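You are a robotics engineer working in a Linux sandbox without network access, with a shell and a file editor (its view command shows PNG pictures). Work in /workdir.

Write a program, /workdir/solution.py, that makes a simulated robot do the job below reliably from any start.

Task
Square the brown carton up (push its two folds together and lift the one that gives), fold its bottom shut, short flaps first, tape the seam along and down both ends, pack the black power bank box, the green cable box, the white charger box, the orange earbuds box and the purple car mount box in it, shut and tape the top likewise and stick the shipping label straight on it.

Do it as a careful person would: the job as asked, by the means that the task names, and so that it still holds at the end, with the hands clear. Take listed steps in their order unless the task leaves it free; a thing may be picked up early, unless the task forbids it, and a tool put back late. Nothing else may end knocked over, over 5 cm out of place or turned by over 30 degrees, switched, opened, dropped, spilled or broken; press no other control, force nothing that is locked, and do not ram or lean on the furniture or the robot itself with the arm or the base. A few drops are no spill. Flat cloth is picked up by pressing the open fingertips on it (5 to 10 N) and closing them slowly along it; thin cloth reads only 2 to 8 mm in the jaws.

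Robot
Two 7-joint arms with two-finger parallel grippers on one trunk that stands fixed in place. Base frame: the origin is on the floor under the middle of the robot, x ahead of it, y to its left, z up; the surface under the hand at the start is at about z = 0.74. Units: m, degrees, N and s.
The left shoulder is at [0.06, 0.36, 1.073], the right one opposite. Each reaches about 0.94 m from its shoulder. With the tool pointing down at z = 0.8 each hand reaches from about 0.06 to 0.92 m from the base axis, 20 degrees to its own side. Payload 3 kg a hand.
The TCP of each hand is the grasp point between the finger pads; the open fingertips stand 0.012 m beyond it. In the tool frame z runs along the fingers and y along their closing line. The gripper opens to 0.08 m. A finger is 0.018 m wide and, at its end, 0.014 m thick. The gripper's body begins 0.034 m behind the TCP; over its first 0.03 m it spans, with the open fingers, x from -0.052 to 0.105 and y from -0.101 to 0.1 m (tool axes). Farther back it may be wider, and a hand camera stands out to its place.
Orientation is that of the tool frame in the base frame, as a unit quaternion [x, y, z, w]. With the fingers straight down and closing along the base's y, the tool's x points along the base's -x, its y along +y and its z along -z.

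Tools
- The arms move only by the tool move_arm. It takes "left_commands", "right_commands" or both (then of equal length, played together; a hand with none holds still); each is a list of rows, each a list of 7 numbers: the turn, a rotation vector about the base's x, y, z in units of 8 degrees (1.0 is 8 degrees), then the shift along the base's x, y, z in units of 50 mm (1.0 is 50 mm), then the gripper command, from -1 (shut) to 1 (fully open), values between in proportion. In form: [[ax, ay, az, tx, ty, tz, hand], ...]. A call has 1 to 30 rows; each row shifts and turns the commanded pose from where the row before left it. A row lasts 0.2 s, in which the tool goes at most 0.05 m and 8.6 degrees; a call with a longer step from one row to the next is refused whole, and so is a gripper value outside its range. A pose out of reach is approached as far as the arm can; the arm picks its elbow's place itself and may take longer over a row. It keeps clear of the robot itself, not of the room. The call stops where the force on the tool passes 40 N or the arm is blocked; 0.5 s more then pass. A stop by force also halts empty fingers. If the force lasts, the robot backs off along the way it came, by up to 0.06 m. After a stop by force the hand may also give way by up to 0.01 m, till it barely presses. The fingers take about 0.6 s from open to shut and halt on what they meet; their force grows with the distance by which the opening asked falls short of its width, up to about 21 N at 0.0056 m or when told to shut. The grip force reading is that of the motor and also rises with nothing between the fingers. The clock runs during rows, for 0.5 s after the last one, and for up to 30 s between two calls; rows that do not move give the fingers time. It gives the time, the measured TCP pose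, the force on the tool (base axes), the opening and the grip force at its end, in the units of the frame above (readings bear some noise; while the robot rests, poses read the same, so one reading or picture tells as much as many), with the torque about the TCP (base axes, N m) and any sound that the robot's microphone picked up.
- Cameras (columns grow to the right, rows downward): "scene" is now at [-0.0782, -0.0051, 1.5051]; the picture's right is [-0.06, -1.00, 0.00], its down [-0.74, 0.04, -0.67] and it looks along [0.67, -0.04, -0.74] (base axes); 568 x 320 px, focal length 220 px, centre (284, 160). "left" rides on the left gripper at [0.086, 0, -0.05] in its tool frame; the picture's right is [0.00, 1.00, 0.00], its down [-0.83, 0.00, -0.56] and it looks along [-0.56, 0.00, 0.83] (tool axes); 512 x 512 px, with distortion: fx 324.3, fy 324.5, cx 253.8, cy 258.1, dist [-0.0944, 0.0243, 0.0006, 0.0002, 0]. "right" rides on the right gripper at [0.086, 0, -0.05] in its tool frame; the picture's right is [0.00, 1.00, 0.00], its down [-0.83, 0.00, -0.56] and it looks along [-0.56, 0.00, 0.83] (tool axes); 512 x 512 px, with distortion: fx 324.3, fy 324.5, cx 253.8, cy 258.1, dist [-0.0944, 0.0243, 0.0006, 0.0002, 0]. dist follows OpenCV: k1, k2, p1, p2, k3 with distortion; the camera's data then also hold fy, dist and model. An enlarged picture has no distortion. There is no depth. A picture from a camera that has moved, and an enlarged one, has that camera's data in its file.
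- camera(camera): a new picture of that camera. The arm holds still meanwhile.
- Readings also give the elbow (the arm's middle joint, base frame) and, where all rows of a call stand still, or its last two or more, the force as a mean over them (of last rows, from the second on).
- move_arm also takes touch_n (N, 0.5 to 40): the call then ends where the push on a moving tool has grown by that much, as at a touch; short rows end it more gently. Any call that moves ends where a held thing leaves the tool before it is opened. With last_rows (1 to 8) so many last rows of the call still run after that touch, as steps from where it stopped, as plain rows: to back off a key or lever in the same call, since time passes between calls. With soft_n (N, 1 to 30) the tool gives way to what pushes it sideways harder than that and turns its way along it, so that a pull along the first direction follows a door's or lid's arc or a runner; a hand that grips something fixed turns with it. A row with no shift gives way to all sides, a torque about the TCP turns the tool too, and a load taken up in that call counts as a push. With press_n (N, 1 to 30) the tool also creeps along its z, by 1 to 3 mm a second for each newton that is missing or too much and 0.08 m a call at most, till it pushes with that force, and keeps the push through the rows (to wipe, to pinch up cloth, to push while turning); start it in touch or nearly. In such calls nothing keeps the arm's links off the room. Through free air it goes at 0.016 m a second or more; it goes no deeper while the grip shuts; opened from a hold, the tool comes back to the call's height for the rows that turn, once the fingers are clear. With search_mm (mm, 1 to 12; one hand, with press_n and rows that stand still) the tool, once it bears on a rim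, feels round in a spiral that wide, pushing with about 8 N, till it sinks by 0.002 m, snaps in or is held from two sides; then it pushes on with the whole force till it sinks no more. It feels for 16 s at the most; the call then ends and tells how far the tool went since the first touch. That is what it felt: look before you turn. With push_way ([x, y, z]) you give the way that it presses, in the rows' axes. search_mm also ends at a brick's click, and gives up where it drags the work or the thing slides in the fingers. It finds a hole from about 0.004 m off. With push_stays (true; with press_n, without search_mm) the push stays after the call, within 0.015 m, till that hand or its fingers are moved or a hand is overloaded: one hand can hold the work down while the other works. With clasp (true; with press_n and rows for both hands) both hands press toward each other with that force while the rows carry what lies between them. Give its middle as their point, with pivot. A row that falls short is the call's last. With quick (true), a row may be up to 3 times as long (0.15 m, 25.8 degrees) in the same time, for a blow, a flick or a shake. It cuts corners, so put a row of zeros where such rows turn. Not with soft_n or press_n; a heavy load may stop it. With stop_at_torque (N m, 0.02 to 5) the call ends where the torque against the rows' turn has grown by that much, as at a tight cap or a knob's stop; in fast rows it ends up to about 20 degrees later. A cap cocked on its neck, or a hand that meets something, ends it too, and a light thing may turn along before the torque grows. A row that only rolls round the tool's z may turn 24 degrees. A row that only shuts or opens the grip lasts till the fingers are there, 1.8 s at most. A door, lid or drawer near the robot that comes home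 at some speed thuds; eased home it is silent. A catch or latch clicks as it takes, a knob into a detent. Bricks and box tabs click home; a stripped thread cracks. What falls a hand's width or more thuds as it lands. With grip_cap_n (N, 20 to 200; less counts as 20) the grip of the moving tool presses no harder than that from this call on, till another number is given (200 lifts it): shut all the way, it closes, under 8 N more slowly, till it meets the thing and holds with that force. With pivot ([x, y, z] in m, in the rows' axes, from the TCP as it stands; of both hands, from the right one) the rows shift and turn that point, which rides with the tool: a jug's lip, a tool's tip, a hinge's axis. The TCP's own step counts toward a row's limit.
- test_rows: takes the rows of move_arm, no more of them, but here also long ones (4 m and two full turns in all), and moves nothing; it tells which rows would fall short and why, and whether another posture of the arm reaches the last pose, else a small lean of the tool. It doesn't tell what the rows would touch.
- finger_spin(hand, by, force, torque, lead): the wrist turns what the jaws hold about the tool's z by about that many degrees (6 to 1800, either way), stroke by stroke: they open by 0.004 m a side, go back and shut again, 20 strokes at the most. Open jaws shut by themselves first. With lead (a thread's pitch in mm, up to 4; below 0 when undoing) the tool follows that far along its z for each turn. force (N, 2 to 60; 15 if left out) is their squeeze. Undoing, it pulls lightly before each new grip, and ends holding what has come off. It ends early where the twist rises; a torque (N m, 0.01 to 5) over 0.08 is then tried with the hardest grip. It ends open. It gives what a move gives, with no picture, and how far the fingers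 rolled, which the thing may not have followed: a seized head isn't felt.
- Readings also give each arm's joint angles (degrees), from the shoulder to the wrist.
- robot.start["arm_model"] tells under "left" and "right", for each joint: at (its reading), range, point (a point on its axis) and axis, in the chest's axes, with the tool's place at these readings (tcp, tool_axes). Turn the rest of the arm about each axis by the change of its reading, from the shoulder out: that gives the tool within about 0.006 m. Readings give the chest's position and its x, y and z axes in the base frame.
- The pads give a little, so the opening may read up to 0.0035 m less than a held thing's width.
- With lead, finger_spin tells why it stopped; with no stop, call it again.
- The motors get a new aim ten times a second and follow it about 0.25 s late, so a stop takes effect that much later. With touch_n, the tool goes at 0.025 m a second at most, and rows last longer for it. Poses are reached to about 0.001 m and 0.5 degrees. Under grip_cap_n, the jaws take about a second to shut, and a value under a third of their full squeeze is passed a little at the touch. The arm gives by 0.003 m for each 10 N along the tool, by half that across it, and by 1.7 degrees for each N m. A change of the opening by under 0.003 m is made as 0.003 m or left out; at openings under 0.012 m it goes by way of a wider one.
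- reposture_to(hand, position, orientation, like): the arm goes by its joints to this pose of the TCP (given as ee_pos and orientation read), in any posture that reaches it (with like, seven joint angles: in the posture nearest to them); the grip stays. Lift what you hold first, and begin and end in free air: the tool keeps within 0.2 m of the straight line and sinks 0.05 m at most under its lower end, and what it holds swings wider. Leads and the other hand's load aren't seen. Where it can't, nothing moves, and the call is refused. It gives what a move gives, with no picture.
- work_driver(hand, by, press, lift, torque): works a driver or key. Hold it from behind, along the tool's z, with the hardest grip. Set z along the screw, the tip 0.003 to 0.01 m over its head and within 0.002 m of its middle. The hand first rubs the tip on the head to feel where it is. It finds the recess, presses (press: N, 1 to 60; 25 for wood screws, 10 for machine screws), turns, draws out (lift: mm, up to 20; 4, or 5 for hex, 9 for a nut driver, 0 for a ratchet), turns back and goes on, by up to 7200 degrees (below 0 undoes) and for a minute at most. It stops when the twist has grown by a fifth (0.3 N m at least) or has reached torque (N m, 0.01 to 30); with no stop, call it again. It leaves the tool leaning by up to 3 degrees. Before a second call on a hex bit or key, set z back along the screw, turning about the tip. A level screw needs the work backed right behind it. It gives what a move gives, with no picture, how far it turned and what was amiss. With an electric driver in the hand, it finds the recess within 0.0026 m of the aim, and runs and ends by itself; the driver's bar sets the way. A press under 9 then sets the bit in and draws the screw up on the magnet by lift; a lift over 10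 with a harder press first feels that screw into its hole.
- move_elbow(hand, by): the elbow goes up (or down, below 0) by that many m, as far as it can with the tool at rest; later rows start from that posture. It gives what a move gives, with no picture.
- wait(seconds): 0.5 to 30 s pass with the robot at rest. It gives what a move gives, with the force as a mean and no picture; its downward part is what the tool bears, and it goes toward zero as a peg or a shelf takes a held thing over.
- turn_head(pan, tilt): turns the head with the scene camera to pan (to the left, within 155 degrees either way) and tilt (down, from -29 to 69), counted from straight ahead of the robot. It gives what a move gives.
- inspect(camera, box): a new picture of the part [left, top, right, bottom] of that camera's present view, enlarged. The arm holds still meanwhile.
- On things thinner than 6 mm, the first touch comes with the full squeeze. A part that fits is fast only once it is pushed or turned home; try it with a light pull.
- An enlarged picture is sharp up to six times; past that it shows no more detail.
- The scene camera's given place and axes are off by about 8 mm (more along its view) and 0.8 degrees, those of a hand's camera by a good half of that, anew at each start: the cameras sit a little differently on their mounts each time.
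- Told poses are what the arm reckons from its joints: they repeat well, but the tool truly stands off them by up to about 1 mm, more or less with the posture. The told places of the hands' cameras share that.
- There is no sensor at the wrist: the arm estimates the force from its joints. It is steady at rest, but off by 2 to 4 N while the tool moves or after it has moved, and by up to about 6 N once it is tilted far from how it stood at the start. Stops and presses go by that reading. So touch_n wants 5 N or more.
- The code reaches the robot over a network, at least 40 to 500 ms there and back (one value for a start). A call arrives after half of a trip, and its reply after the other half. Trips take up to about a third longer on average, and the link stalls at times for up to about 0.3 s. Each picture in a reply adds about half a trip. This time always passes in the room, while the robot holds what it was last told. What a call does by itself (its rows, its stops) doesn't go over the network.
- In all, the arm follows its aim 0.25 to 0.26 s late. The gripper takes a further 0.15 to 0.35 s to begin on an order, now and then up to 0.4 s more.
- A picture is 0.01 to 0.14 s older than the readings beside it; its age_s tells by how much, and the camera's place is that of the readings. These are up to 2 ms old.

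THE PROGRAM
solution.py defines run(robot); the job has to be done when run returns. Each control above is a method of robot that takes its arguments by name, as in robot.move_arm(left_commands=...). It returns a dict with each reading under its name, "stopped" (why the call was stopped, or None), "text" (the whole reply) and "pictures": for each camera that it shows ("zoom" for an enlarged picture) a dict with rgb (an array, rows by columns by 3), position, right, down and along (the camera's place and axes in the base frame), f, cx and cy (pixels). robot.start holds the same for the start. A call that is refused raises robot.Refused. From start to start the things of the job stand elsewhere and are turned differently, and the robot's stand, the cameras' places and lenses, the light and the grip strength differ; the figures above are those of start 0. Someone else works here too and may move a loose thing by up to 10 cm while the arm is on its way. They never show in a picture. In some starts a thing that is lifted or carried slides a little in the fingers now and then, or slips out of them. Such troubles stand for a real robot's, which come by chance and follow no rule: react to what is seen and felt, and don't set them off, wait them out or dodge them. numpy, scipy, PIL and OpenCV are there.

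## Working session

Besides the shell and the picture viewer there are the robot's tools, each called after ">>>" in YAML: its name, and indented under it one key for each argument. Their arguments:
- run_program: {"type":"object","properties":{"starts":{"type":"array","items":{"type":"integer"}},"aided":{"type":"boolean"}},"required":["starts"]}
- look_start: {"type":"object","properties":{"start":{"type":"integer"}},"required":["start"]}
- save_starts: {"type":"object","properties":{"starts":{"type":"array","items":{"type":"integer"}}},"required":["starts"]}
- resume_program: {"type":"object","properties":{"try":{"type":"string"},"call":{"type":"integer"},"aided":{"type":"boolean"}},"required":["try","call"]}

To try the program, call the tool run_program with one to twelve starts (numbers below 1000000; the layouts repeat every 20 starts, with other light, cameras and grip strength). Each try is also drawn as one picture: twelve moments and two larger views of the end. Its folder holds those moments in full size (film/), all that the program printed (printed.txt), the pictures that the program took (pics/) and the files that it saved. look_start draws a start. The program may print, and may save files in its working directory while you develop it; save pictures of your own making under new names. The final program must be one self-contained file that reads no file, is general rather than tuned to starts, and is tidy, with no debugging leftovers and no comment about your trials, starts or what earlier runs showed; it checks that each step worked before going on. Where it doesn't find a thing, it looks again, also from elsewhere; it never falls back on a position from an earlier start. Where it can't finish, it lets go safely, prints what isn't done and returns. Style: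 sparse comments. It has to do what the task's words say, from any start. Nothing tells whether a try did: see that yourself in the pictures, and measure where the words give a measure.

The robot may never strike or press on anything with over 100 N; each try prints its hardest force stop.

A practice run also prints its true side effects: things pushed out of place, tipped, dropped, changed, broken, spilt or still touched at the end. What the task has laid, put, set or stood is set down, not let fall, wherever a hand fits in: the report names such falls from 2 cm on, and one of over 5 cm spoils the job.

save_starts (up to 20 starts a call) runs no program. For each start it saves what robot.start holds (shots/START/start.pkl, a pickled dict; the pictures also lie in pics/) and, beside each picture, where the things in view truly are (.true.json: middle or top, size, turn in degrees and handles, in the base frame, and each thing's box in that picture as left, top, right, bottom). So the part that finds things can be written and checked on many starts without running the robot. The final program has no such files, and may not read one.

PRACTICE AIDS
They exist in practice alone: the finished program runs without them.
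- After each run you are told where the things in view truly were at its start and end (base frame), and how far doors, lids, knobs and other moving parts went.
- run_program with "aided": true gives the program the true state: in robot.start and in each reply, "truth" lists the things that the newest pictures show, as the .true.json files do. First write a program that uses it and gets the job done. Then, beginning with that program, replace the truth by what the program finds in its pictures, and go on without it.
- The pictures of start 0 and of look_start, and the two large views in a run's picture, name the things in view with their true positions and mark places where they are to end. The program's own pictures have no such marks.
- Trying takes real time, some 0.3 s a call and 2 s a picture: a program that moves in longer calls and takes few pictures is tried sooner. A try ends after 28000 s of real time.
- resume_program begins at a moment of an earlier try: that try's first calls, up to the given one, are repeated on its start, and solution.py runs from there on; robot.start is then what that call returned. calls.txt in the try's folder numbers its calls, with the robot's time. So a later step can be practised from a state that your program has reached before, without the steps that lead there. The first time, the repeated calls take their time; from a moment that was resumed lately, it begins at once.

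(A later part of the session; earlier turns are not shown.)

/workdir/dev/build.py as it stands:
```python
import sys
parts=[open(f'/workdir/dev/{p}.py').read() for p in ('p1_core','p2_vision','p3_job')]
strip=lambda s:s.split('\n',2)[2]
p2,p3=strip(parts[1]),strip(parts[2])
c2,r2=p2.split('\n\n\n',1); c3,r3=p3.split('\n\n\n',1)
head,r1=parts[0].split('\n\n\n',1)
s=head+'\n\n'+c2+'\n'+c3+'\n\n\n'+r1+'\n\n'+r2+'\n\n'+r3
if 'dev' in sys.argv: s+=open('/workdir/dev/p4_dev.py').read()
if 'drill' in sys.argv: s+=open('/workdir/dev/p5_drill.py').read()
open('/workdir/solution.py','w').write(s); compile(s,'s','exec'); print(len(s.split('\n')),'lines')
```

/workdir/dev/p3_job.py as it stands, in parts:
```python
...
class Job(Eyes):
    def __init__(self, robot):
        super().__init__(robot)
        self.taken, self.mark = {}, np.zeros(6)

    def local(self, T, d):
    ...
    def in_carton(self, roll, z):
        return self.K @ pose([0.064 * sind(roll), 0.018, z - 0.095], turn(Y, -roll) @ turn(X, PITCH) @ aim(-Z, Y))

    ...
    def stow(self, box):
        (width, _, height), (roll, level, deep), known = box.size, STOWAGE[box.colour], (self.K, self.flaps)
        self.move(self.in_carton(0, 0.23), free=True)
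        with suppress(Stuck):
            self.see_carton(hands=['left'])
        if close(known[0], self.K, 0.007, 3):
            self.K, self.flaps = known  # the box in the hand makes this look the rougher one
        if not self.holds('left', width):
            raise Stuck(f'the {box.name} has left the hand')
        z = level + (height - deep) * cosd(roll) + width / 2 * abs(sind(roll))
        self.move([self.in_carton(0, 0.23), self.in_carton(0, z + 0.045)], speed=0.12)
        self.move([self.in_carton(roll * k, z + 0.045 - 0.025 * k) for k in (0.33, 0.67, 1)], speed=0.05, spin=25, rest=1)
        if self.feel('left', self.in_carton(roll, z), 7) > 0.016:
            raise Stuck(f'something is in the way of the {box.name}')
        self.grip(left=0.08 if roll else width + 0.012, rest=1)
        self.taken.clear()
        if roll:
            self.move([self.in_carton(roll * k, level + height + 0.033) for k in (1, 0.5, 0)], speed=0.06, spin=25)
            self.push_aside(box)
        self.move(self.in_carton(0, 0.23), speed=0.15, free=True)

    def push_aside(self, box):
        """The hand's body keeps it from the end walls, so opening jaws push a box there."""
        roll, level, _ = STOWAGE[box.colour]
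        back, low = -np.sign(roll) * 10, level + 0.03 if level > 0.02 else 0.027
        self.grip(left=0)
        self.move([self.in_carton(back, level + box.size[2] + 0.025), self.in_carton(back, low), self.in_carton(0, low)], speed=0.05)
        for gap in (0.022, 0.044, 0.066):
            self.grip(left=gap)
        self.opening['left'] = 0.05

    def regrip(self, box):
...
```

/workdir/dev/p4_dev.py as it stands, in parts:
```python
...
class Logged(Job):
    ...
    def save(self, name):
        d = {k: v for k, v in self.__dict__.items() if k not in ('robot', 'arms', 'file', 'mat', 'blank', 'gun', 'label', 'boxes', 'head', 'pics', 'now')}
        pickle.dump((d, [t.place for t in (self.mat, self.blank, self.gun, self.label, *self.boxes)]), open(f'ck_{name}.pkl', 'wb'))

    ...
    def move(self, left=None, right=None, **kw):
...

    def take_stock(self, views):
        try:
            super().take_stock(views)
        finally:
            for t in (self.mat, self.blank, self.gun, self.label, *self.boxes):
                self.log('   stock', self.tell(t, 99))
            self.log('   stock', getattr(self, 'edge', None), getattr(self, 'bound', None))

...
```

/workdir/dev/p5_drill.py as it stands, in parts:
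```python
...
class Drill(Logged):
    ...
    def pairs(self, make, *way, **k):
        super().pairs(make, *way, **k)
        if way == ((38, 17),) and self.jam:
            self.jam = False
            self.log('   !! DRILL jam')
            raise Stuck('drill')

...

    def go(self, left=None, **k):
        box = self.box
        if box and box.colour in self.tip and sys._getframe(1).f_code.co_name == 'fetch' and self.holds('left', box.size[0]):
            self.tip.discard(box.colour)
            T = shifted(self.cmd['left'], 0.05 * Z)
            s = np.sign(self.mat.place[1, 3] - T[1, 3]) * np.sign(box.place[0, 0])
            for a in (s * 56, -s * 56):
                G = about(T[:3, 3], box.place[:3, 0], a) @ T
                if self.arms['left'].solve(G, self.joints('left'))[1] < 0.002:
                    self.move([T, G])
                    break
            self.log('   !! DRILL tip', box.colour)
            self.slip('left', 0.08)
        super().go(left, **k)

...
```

```bash
cd /workdir; python3 - <<'EOF'
def rep(a,b,n=1):
    global s
    assert s.count(a)==n,(a,s.count(a))
    s=s.replace(a,b)
p='dev/p3_job.py'; s=open(p).read()
rep('''            self.push_aside(box)
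        self.move(self.in_carton(0, 0.23), speed=0.15, free=True)

    def push_aside''','''            self.push_aside(box)
        else:
            self.move(self.in_carton(0, 0.23), speed=0.15, free=True)

    def push_aside''')
rep("        self.opening['left'] = 0.05\n","        self.move(self.in_carton(0, 0.23), grip=dict(left=0.05), speed=0.15, free=True)\n")
rep('''            self.push_aside(box)
        self.move(self.in_carton(0, 0.23), speed=0.15, free=True)

    def pack''','''            self.push_aside(box)

    def pack''')
open(p,'w').write(s)
p='dev/p5_drill.py'; s=open(p).read()
rep('''    def take_stock(self, views):
        super().take_stock(views)
        self.rng = np.random.default_rng(int(self.edge * 1e7) % 100000)
''','''    def __init__(self, robot):
        super().__init__(robot)
        self.rng = np.random.default_rng(int(self.head.rgb.astype(int).sum()))
''')
open(p,'w').write(s)
p='dev/p4_dev.py'; s=open(p).read()
rep("'head', 'pics', 'now')","'head', 'pics', 'now', 'box')")
open(p,'w').write(s)
EOF
python3 dev/build.py dev drill; rm -f /tmp/log.txt; python3 tmp/mock.py 0 1 | cut -c1-200; grep "=====\|!!" /tmp/log.txt | cut -c1-60 | tr '\n' ';' | sed 's/=====//g; s/ #[0-9]* [0-9:]*//g'; rm -f /tmp/ck_*.pkl /tmp/log.txt
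```

```text
1923 lines
 survey ; square_up ; open_blank ;   !! open_blank TypeError('Drill.go() takes from 1 to 2 pos;Traceback (most recent call last):
  File "/workdir/tmp/mock.py", line 61, in <module>
    random.seed(seed); r=R(); S.run(r); print(seed,r.n)
                              ~~~~~^^^
  File "/workdir/solution.py", line 1617, in run
    steps[0][1]()
    ~~~~~~~~~~~^^
  File "/workdir/solution.py", line 1637, in method
    return getattr(super(Logged, self), name)(*a, **k)
           ~~~~~~~~~~~~~~~~~~~~~~~~~~~~~~~~~~^^^^^^^^^
  File "/workdir/solution.py", line 1067, in square_up
    tube, grasp = persist(self.open_blank, self.leave_folds), (-0.005, 0.045, -90, 0)
                  ~~~~~~~^^^^^^^^^^^^^^^^^^^^^^^^^^^^^^^^^^^
  File "/workdir/solution.py", line 921, in persist
    return step()
  File "/workdir/solution.py", line 1637, in method
    return getattr(super(Logged, self), name)(*a, **k)
           ~~~~~~~~~~~~~~~~~~~~~~~~~~~~~~~~~~^^^^^^^^^
  File "/workdir/solution.py", line 1003, in open_blank
    self.centre_blank()
    ~~~~~~~~~~~~~~~~~^^
  File "/workdir/solution.py", line 990, in centre_blank
    self.go(*[press(s, self.blank.place, 0.1) for s in SIDES], over=0.95, grip=dict(left=0.04, right=0.04))
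    ~~~~~~~^^^^^^^^^^^^^^^^^^^^^^^^^^^^^^^^^^^^^^^^^^^^^^^^^^^^^^^^^^^^^^^^^^^^^^^^^^^^^^^^^^^^^^^^^^^^^^^^
TypeError: Drill.go() takes from 1 to 2 positional arguments but 3 were given
```

```bash
cd /workdir; sed -i 's/def go(self, left=None, \*\*k):/def go(self, left=None, right=None, **k):/; s/super().go(left, \*\*k)/super().go(left, right, **k)/' dev/p5_drill.py; python3 dev/build.py dev drill; rm -f /tmp/log.txt; python3 tmp/mock.py 0 1 2>&1| cut -c1-200 | tail -30; grep "=====\|!!" /tmp/log.txt | cut -c1-60 | tr '\n' ';' | sed 's/=====//g; s/ #[0-9]* [0-9:]*//g'; rm -f /tmp/ck_*.pkl /tmp/log.txt
```

```text
1923 lines
Stopped: The truth value of an array with more than one element is ambiguous. Use a.any() or a.all(). Not done: squaring the carton up, folding its bottom shut, taping its bottom, drill, turning it up
0 13
 survey ; square_up ; open_blank ;   !! open_blank ValueError('The truth value of an array wit; let_go ;
```

```bash
cd /workdir; sed -i "s/if way == ((38, 17),) and self.jam:/if make.__name__ == 'folds' and way == ((38, 17),) and self.jam:/" dev/p5_drill.py; python3 dev/build.py dev drill; rm -f /tmp/log.txt; python3 tmp/mock.py 0 1 2>&1| cut -c1-200 | tail -30; grep "=====\|!!" /tmp/log.txt | cut -c1-60 | tr '\n' ';' | sed 's/=====//g; s/ #[0-9]* [0-9:]*//g'; rm -f /tmp/ck_*.pkl /tmp/log.txt
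```

```text
1923 lines
Trying again: drill
Trying again: drill
unreach left [0.61  0.3   0.859] 0.037 [   7.   18.   -1.  132.  -82.   21. -103.] [  -5.   19.   11.  132.  -85.   24. -102.] True ['move', 'move', 'move', 'call']
Packing was cut short: drill
Packing was cut short: drill
Packing was cut short: drill
The carton is packed, taped and labelled.
0 324
 survey ; square_up ; open_blank ;   !! DRILL jam;   !! open_blank Stuck('drill') ; open_blank ; shut_bottom ; fold_shorts ; fold_longs ; seal ; take_gun ; tape_far_end ; make_room ; tape_near_end ; stow_gun ; gun_drill; fetch_back ; take_gun ;   !! DRILL drop far 0.7;   !! take_gun Stuck('drill') ; start_over ; take_gun ; stow_gun ;   !! drill end tape [0.58,-0.28] 8 s0.00 [0. 0.]; take_gun ; stow_gun ;   !! DRILL drop back 0.3;   !! drill end tape [0.58,-0.28] 8 s0.00 [0. 0.]; flip ; splay ; pack black power bank box; pack green cable box; pack white charger box;   !! DRILL tip white; pack orange earbuds box;   !! DRILL lose orange; pack purple car mount box;   !! DRILL tip purple; shut_top ; fold_shorts ; unsplay ; fold_longs ;
```

```bash
cd /workdir; wc -l dev/*.py solution.py; ls runs | tail -5
```

```text
   237 dev/aided.py
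    28 dev/base0.py
    10 dev/build.py
   241 dev/core.py
    42 dev/data.py
   463 dev/job.py
   106 dev/job_old.py
    19 dev/mont.py
    22 dev/orth.py
   271 dev/p1_core.py
   639 dev/p2_vision.py
   716 dev/p3_job.py
   210 dev/p4_dev.py
    89 dev/p5_drill.py
    14 dev/sheet.py
    23 dev/vis0.py
  1922 solution.py
  5052 total
093_start133
093_start134
093_start137
093_start138
093_start139
```

```bash
cd /workdir; cat dev/p5_drill.py; cat dev/p4_dev.py
```

```text
# ---- practice only: made-up mishaps
class Drill(Logged):
    def __init__(self, robot):
        super().__init__(robot)
        self.rng = np.random.default_rng(int(self.head.rgb.astype(int).sum()))
        self.jam = self.rng.random() < 0.6
        names = self.rng.permutation(['black', 'green', 'white', 'orange', 'purple']).tolist()
        self.tip = set(names[:2])
        self.lose = {c: int(self.rng.integers(3)) for c in self.rng.permutation(['black', 'green', 'orange'])[:1]}
        self.drop, self.carries, self.box = (0, 0), 0, None

    def pairs(self, make, *way, **k):
        super().pairs(make, *way, **k)
        if make.__name__ == 'folds' and way == ((38, 17),) and self.jam:
            self.jam = False
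            self.log('   !! DRILL jam')
            raise Stuck('drill')

    def slip(self, h, gap):
        self.grip(**{h: gap}, rest=5)
        self.grip(**{h: 0}, rest=2)
        raise Stuck('drill')

    def carry(self, goal):
        self.carries += 1
        n, t = self.drop
        kind = 'back' if sys._getframe(1).f_code.co_name == 'return_gun' else 'stand' if self.carries == 1 else 'far'
        if kind != n:
            return super().carry(goal)
        self.drop = (0, 0)
        super().carry(between(self.cmd['right'], goal, t))
        self.log('   !! DRILL drop', n, t)
        self.slip('right', 0.05)

    def pack(self, box):
        self.box = box
        try:
            super().pack(box)
        except Stuck as e:
            self.log('   !! DRILL gave up', e)
            self.let_go()
        self.box = None

    def go(self, left=None, right=None, **k):
        box = self.box
        if box and box.colour in self.tip and sys._getframe(1).f_code.co_name == 'fetch' and self.holds('left', box.size[0]):
            self.tip.discard(box.colour)
            T = shifted(self.cmd['left'], 0.05 * Z)
            s = np.sign(self.mat.place[1, 3] - T[1, 3]) * np.sign(box.place[0, 0])
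            for a in (s * 56, -s * 56):
                G = about(T[:3, 3], box.place[:3, 0], a) @ T
                if self.arms['left'].solve(G, self.joints('left'))[1] < 0.002:
                    self.move([T, G])
                    break
            self.log('   !! DRILL tip', box.colour)
            self.slip('left', 0.08)
        super().go(left, right, **k)

    def move(self, left=None, right=None, **k):
        super().move(left, right, **k)
        box = getattr(self, 'box', None)
        if box and box.colour in self.lose and sys._getframe(1).f_code.co_name == 'stow' and self.opening['left'] == 0:
            self.lose[box.colour] -= 1
            if self.lose[box.colour] < 0:
                del self.lose[box.colour]
                self.log('   !! DRILL lose', box.colour)
                self.slip('left', box.size[0] + 0.008)

    def gun_drill(self):
        self.log('===== gun_drill')
        self.fetch_back()
        for kind in self.rng.permutation(['stand', 'far', 'back'])[:2]:
            self.carries, self.drop = 0, (kind, float(self.rng.choice([0.4, 0.7, 1] if kind != 'back' else [0, 0.3, 0.6])))
            with suppress(Stuck):
                persist(self.take_gun, self.start_over, 3)
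            self.stow_gun()
            self.log('   !! drill end', self.tell(self.gun, 12), np.round(apart(self.gun.place, self.gun.home), 3))
        self.drop = (0, 0)
        self.withdraw('left')
        self.see_carton()

    def steps(self):
        steps = super().steps()
        return steps[:4] + [('drill', self.gun_drill)] + steps[4:-2]


Job = Drill


# ---- practice only: logging
import pickle, sys, time, traceback


def traced(name):
    def method(self, *a, **k):
        self.log('=====', name, getattr(a[0], 'name', '') if a else '', f'#{self.calls}', time.strftime('%H:%M:%S'))
        if name in ('square_up', 'shut_bottom', 'seal', 'flip', 'pack', 'shut_top', 'stick_label'):
            self.save(f'{self.calls}')
        self.stage = name
        try:
            return getattr(super(Logged, self), name)(*a, **k)
        except Exception as e:
            if not hasattr(e, 'told'):
                e.told = True
                self.log('   !!', name, repr(e)[:200], '' if isinstance(e, Stuck) else traceback.format_exc()[-900:])
            raise
    return method


class Logged(Job):
    def __init__(self, robot):
        self.calls, self.truth, self.stage, self.pics = 0, {}, '', []
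        self.file = open('log.txt', 'a')
        self.note(robot.start)
        super().__init__(robot)

    def log(self, *a):
        print(*a, file=self.file, flush=True)

    def note(self, r):
        for t in r.get('truth') or []:
            self.truth[t['name']] = dict(t, call=self.calls)

    def save(self, name):
        d = {k: v for k, v in self.__dict__.items() if k not in ('robot', 'arms', 'file', 'mat', 'blank', 'gun', 'label', 'boxes', 'head', 'pics', 'now', 'box')}
        pickle.dump((d, [t.place for t in (self.mat, self.blank, self.gun, self.label, *self.boxes)]), open(f'ck_{name}.pkl', 'wb'))

    def call(self, name, **kw):
        try:
            r = super().call(name, **kw)
        except Stuck as e:
            self.log('   !!', e)
            raise
        self.calls += 1
        self.note(r)
        if name in ('camera', 'inspect'):
            self.pics.append(dict(list(r['pictures'].values())[0], cam=kw['camera']))
        if name == 'reposture_to':
            self.log(f'#{self.calls} repose', kw['hand'], np.round(kw['like']).astype(int).tolist(), np.round(self.joints(kw['hand'])).astype(int).tolist(), r['stopped'])
        extra = {k: str(v)[:150] for k, v in r.items() if not k.startswith(('left_', 'right_', 'chest', 'head', 'left joints', 'right joints', 'stopped in', 'stops so'))
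                 and k not in ('time', 'text', 'pictures', 'truth', 'heard', 'camera', 'zoom') and v}
        if extra:
            self.log('   extra', extra)
        if r.get('heard') and not set(r['heard'].replace(',', ' ').split()) <= {'rip', 'snap'}:
            self.log(f"   !! #{self.calls} heard {r['heard']}")
        return r

    def move(self, left=None, right=None, **kw):
        ways = {h: w[-1] if isinstance(w, list) else w for h, w in zip(HANDS, (left, right)) if w is not None}
        for h in kw.get('grip') or {}:
            ways.setdefault(h, self.cmd[h])
        idle, failed = dict(self.idle), True
        try:
            super().move(left, right, **kw)
            failed = False
        finally:
            f = sys._getframe(1)
            while f.f_code.co_name in ('pairs', 'one', 'go', 'grip', 'track', 'move'):
                f = f.f_back
            o = f"#{self.calls} t{self.now['time']:.0f} {f.f_code.co_name}:{f.f_lineno}"
            for h, goal in ways.items():
                T = self.tcp(h)
                e = np.round((T - goal)[:3, 3] * 1000).astype(int)
                F = np.array(self.now[h + '_contact_force']) - idle[h]
                o += f" | {h[0]} {np.round(T[:3, 3], 3).tolist()} e{e.tolist()} {apart(T, goal)[1]:.0f}d F{np.round(F, 1).tolist()} g{self.gap(h) * 1000:.1f}"
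                if 'grip_cap_n' in kw:
                    o += f" N{self.now[h + '_grasp_force']}"
                if kw.get('free') or failed:
                    o += ' q' + str(np.round(self.joints(h)).astype(int).tolist())
            if self.stage == 'open_blank' and self.true('brown carton left wall', 2):
                o += f" tube {self.true('brown carton left wall', 2).get('now')}"
            self.log(o.replace(', ', ','), self.heard.strip())

    def track(self, *marks, **kw):
        heard = super().track(*marks, **kw)
        self.log(f"      mark {np.round(self.mark, 4).tolist()} M{self.now['right_moment'][1]} tw{self.twist():.1f} {heard}")
        return heard

    def look(self, *hands, **kw):
        first, self.pics = self.calls, []
        views = super().look(*hands, **kw)
        f = sys._getframe(1)
        pickle.dump(dict(tag=f.f_code.co_name, stage=self.stage, pics=self.pics, truth={n: t for n, t in self.truth.items() if t['call'] > first},
                         tcp={h: self.tcp(h) for h in HANDS}, joints={h: self.joints(h) for h in HANDS}, gap={h: self.gap(h) for h in HANDS},
                         fix=self.fix, guess=getattr(self, 'K', None), flaps=list(getattr(self, 'flaps', [])), held=getattr(self, 'held', None),
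                         droop=getattr(self, 'droop', None), places={t.name: t.place for t in (self.mat, self.blank, self.gun, self.label, *self.boxes)}),
                    open(f'rec_{first:03d}_{f.f_code.co_name}.pkl', 'wb'))
        return views

    def true(self, name, since=8):
        t = self.truth.get({'flat carton': 'brown carton', 'tape gun': 'red tape gun', 'label': 'shipping label', 'mat': 'picking mat'}.get(name, name))
        return t if t and t['call'] > self.calls - since else None

    def tell(self, thing, since=8):
        t, T = self.true(thing.name, since), thing.place
        if T is None:
            return f'{thing.name} none'
        o = f'{thing.name.split()[0]} {np.round(T[:2, 3], 3).tolist()} {yaw_of(T):.0f} s{getattr(thing, "score", 0):.2f}'
        if t:
            o += f" err {np.round((T[:2, 3] - t['centre'][:2]) * 1000).astype(int).tolist()} {(yaw_of(T) - t['yaw'] + 45) % 90 - 45:.1f} t{t['tilt']}"
        return o.replace(', ', ',')

    def take_stock(self, views):
        try:
            super().take_stock(views)
        finally:
            for t in (self.mat, self.blank, self.gun, self.label, *self.boxes):
                self.log('   stock', self.tell(t, 99))
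            self.log('   stock', getattr(self, 'edge', None), getattr(self, 'bound', None))

    def see(self, thing, *hands, **kw):
        old = thing.place
        try:
            return super().see(thing, *hands, **kw)
        finally:
            self.log('   saw', self.tell(thing), '' if close(old, thing.place, 0.015, 8) else '!! moved %.3f %.0f' % apart(old, thing.place))

    def is_still_there(self, thing, h):
        ok = super().is_still_there(thing, h)
        self.log('   still', self.tell(thing), '' if ok else '!! no')
        return ok

    def see_tube(self, T):
        found = super().see_tube(T)
        self.log('   tube', np.round((found - T)[:2, 3], 4), round(yaw_of(found) - yaw_of(T), 1))
        return found

    def see_carton(self, *a, **k):
        old, first = self.K, self.calls
        views = super().see_carton(*a, **k)
        o = f'   carton {np.round(self.K[:2, 3], 3).tolist()} {yaw_of(self.K):.1f} flaps {np.round(self.flaps).astype(int).tolist()} looks {len(views)}'
        seen = {n: t for n, t in self.truth.items() if t['call'] > first}
        if 'brown carton inside' in seen:
            t = seen['brown carton inside']
            D = inv(flat(*t['top'][:2], 0, (t['yaw'] + 90) % 180 - 90)) @ self.K
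            o += f' err {np.round(D[:2, 3] * 1000).astype(int).tolist()} {yaw_of(D):.1f}'
        flaps = [None] * 4
        for n, f in seen.items():
            if n.endswith('flap') and ('bottom' in n) == (self.K[2, 3] > 0.88):
                c = at(inv(self.K), f.get('centre', f.get('top')))
                flaps[(0 if c[1] > 0 else 1) if 'back' in n or 'front' in n else (2 if c[0] < 0 else 3)] = round(f['now'])
        self.log((o + (f' true {flaps}' if seen else '')).replace(', ', ','), '' if close(old, self.K, 0.02, 6) else '!! moved %.3f %.0f' % apart(old, self.K))
        return views

    def see_held_gun(self):
        super().see_held_gun()
        o, t = f'   held {np.round(self.held * 1000, 1).tolist()} {self.droop:.1f}', self.true('tape gun', 3)
        if t:
            T, c, h = self.tcp('right'), np.array(t['centre']), np.array(t['handles'][0])
            v = T[:3, 1]
            u = unit(c - h - 0.0164 * v)
            for _ in range(3):
                v = unit(v - u * (u @ v))
                u = unit(c - h - 0.0164 * v)
            v = unit(v - u * (u @ v))
            g = inv(pose(c, np.column_stack([u, v, np.cross(u, v)]))) @ T
            o += f' true {np.round(g[:3, 3] * 1000, 1).tolist()} {np.degrees(np.arcsin(g[0, 2])):.1f}'
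        self.log(o)

    def sees_inside(self, box):
        ok, t = super().sees_inside(box), self.true(box.name)
        self.log('   inside', box.colour, '' if ok else '!! no',
                 (np.round(at(inv(self.K), t['centre']) + 0.095 * Z, 3).tolist(), round(t['yaw'] - yaw_of(self.K)), t['tilt']) if t else '')
        return ok

    def see_tape(self):
        shut, spots = super().see_tape()
        self.log('   tape', shut, ''.join('.x'[int(k)] for k in spots), '' if all(spots) else '!!')
        return shut, spots

    def see_held_label(self, S):
        off, t = super().see_held_label(S), self.true('label')
        self.log('   label off', np.round(off[:2, 3], 3), round(yaw_of(off), 1), (np.round(at(inv(S), t['centre']), 3), round(t['yaw'] + 90 - yaw_of(S), 1)) if t else '')
        return off

    def find(self, thing, h):
        try:
            return super().find(thing, h)
        finally:
            if thing is self.gun:
                t = self.true('tape gun')
                self.log('   gun', np.round(thing.place[:3, 3], 3).tolist(), round(yaw_of(thing.place)), 'roll', Gun.roll(thing.place), round(getattr(thing, 'score', 0), 2),
                         t and (t['centre'], t['handles'], t['tilt']))


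for _name in ('sort_out regrip right_gun fetch_back start_over survey square_up open_blank shut_bottom fold_shorts fold_longs seal take_gun tape_far_end make_room tape_near_end stow_gun '
              'flip splay pack shut_top unsplay take_label stick_label let_go step_back').split():
    setattr(Logged, _name, traced(_name))
_take = Thing.take


def _scored(self, place, score):
    self.score = score
    return _take(self, place, score)


Thing.take, Job = _scored, Logged
```

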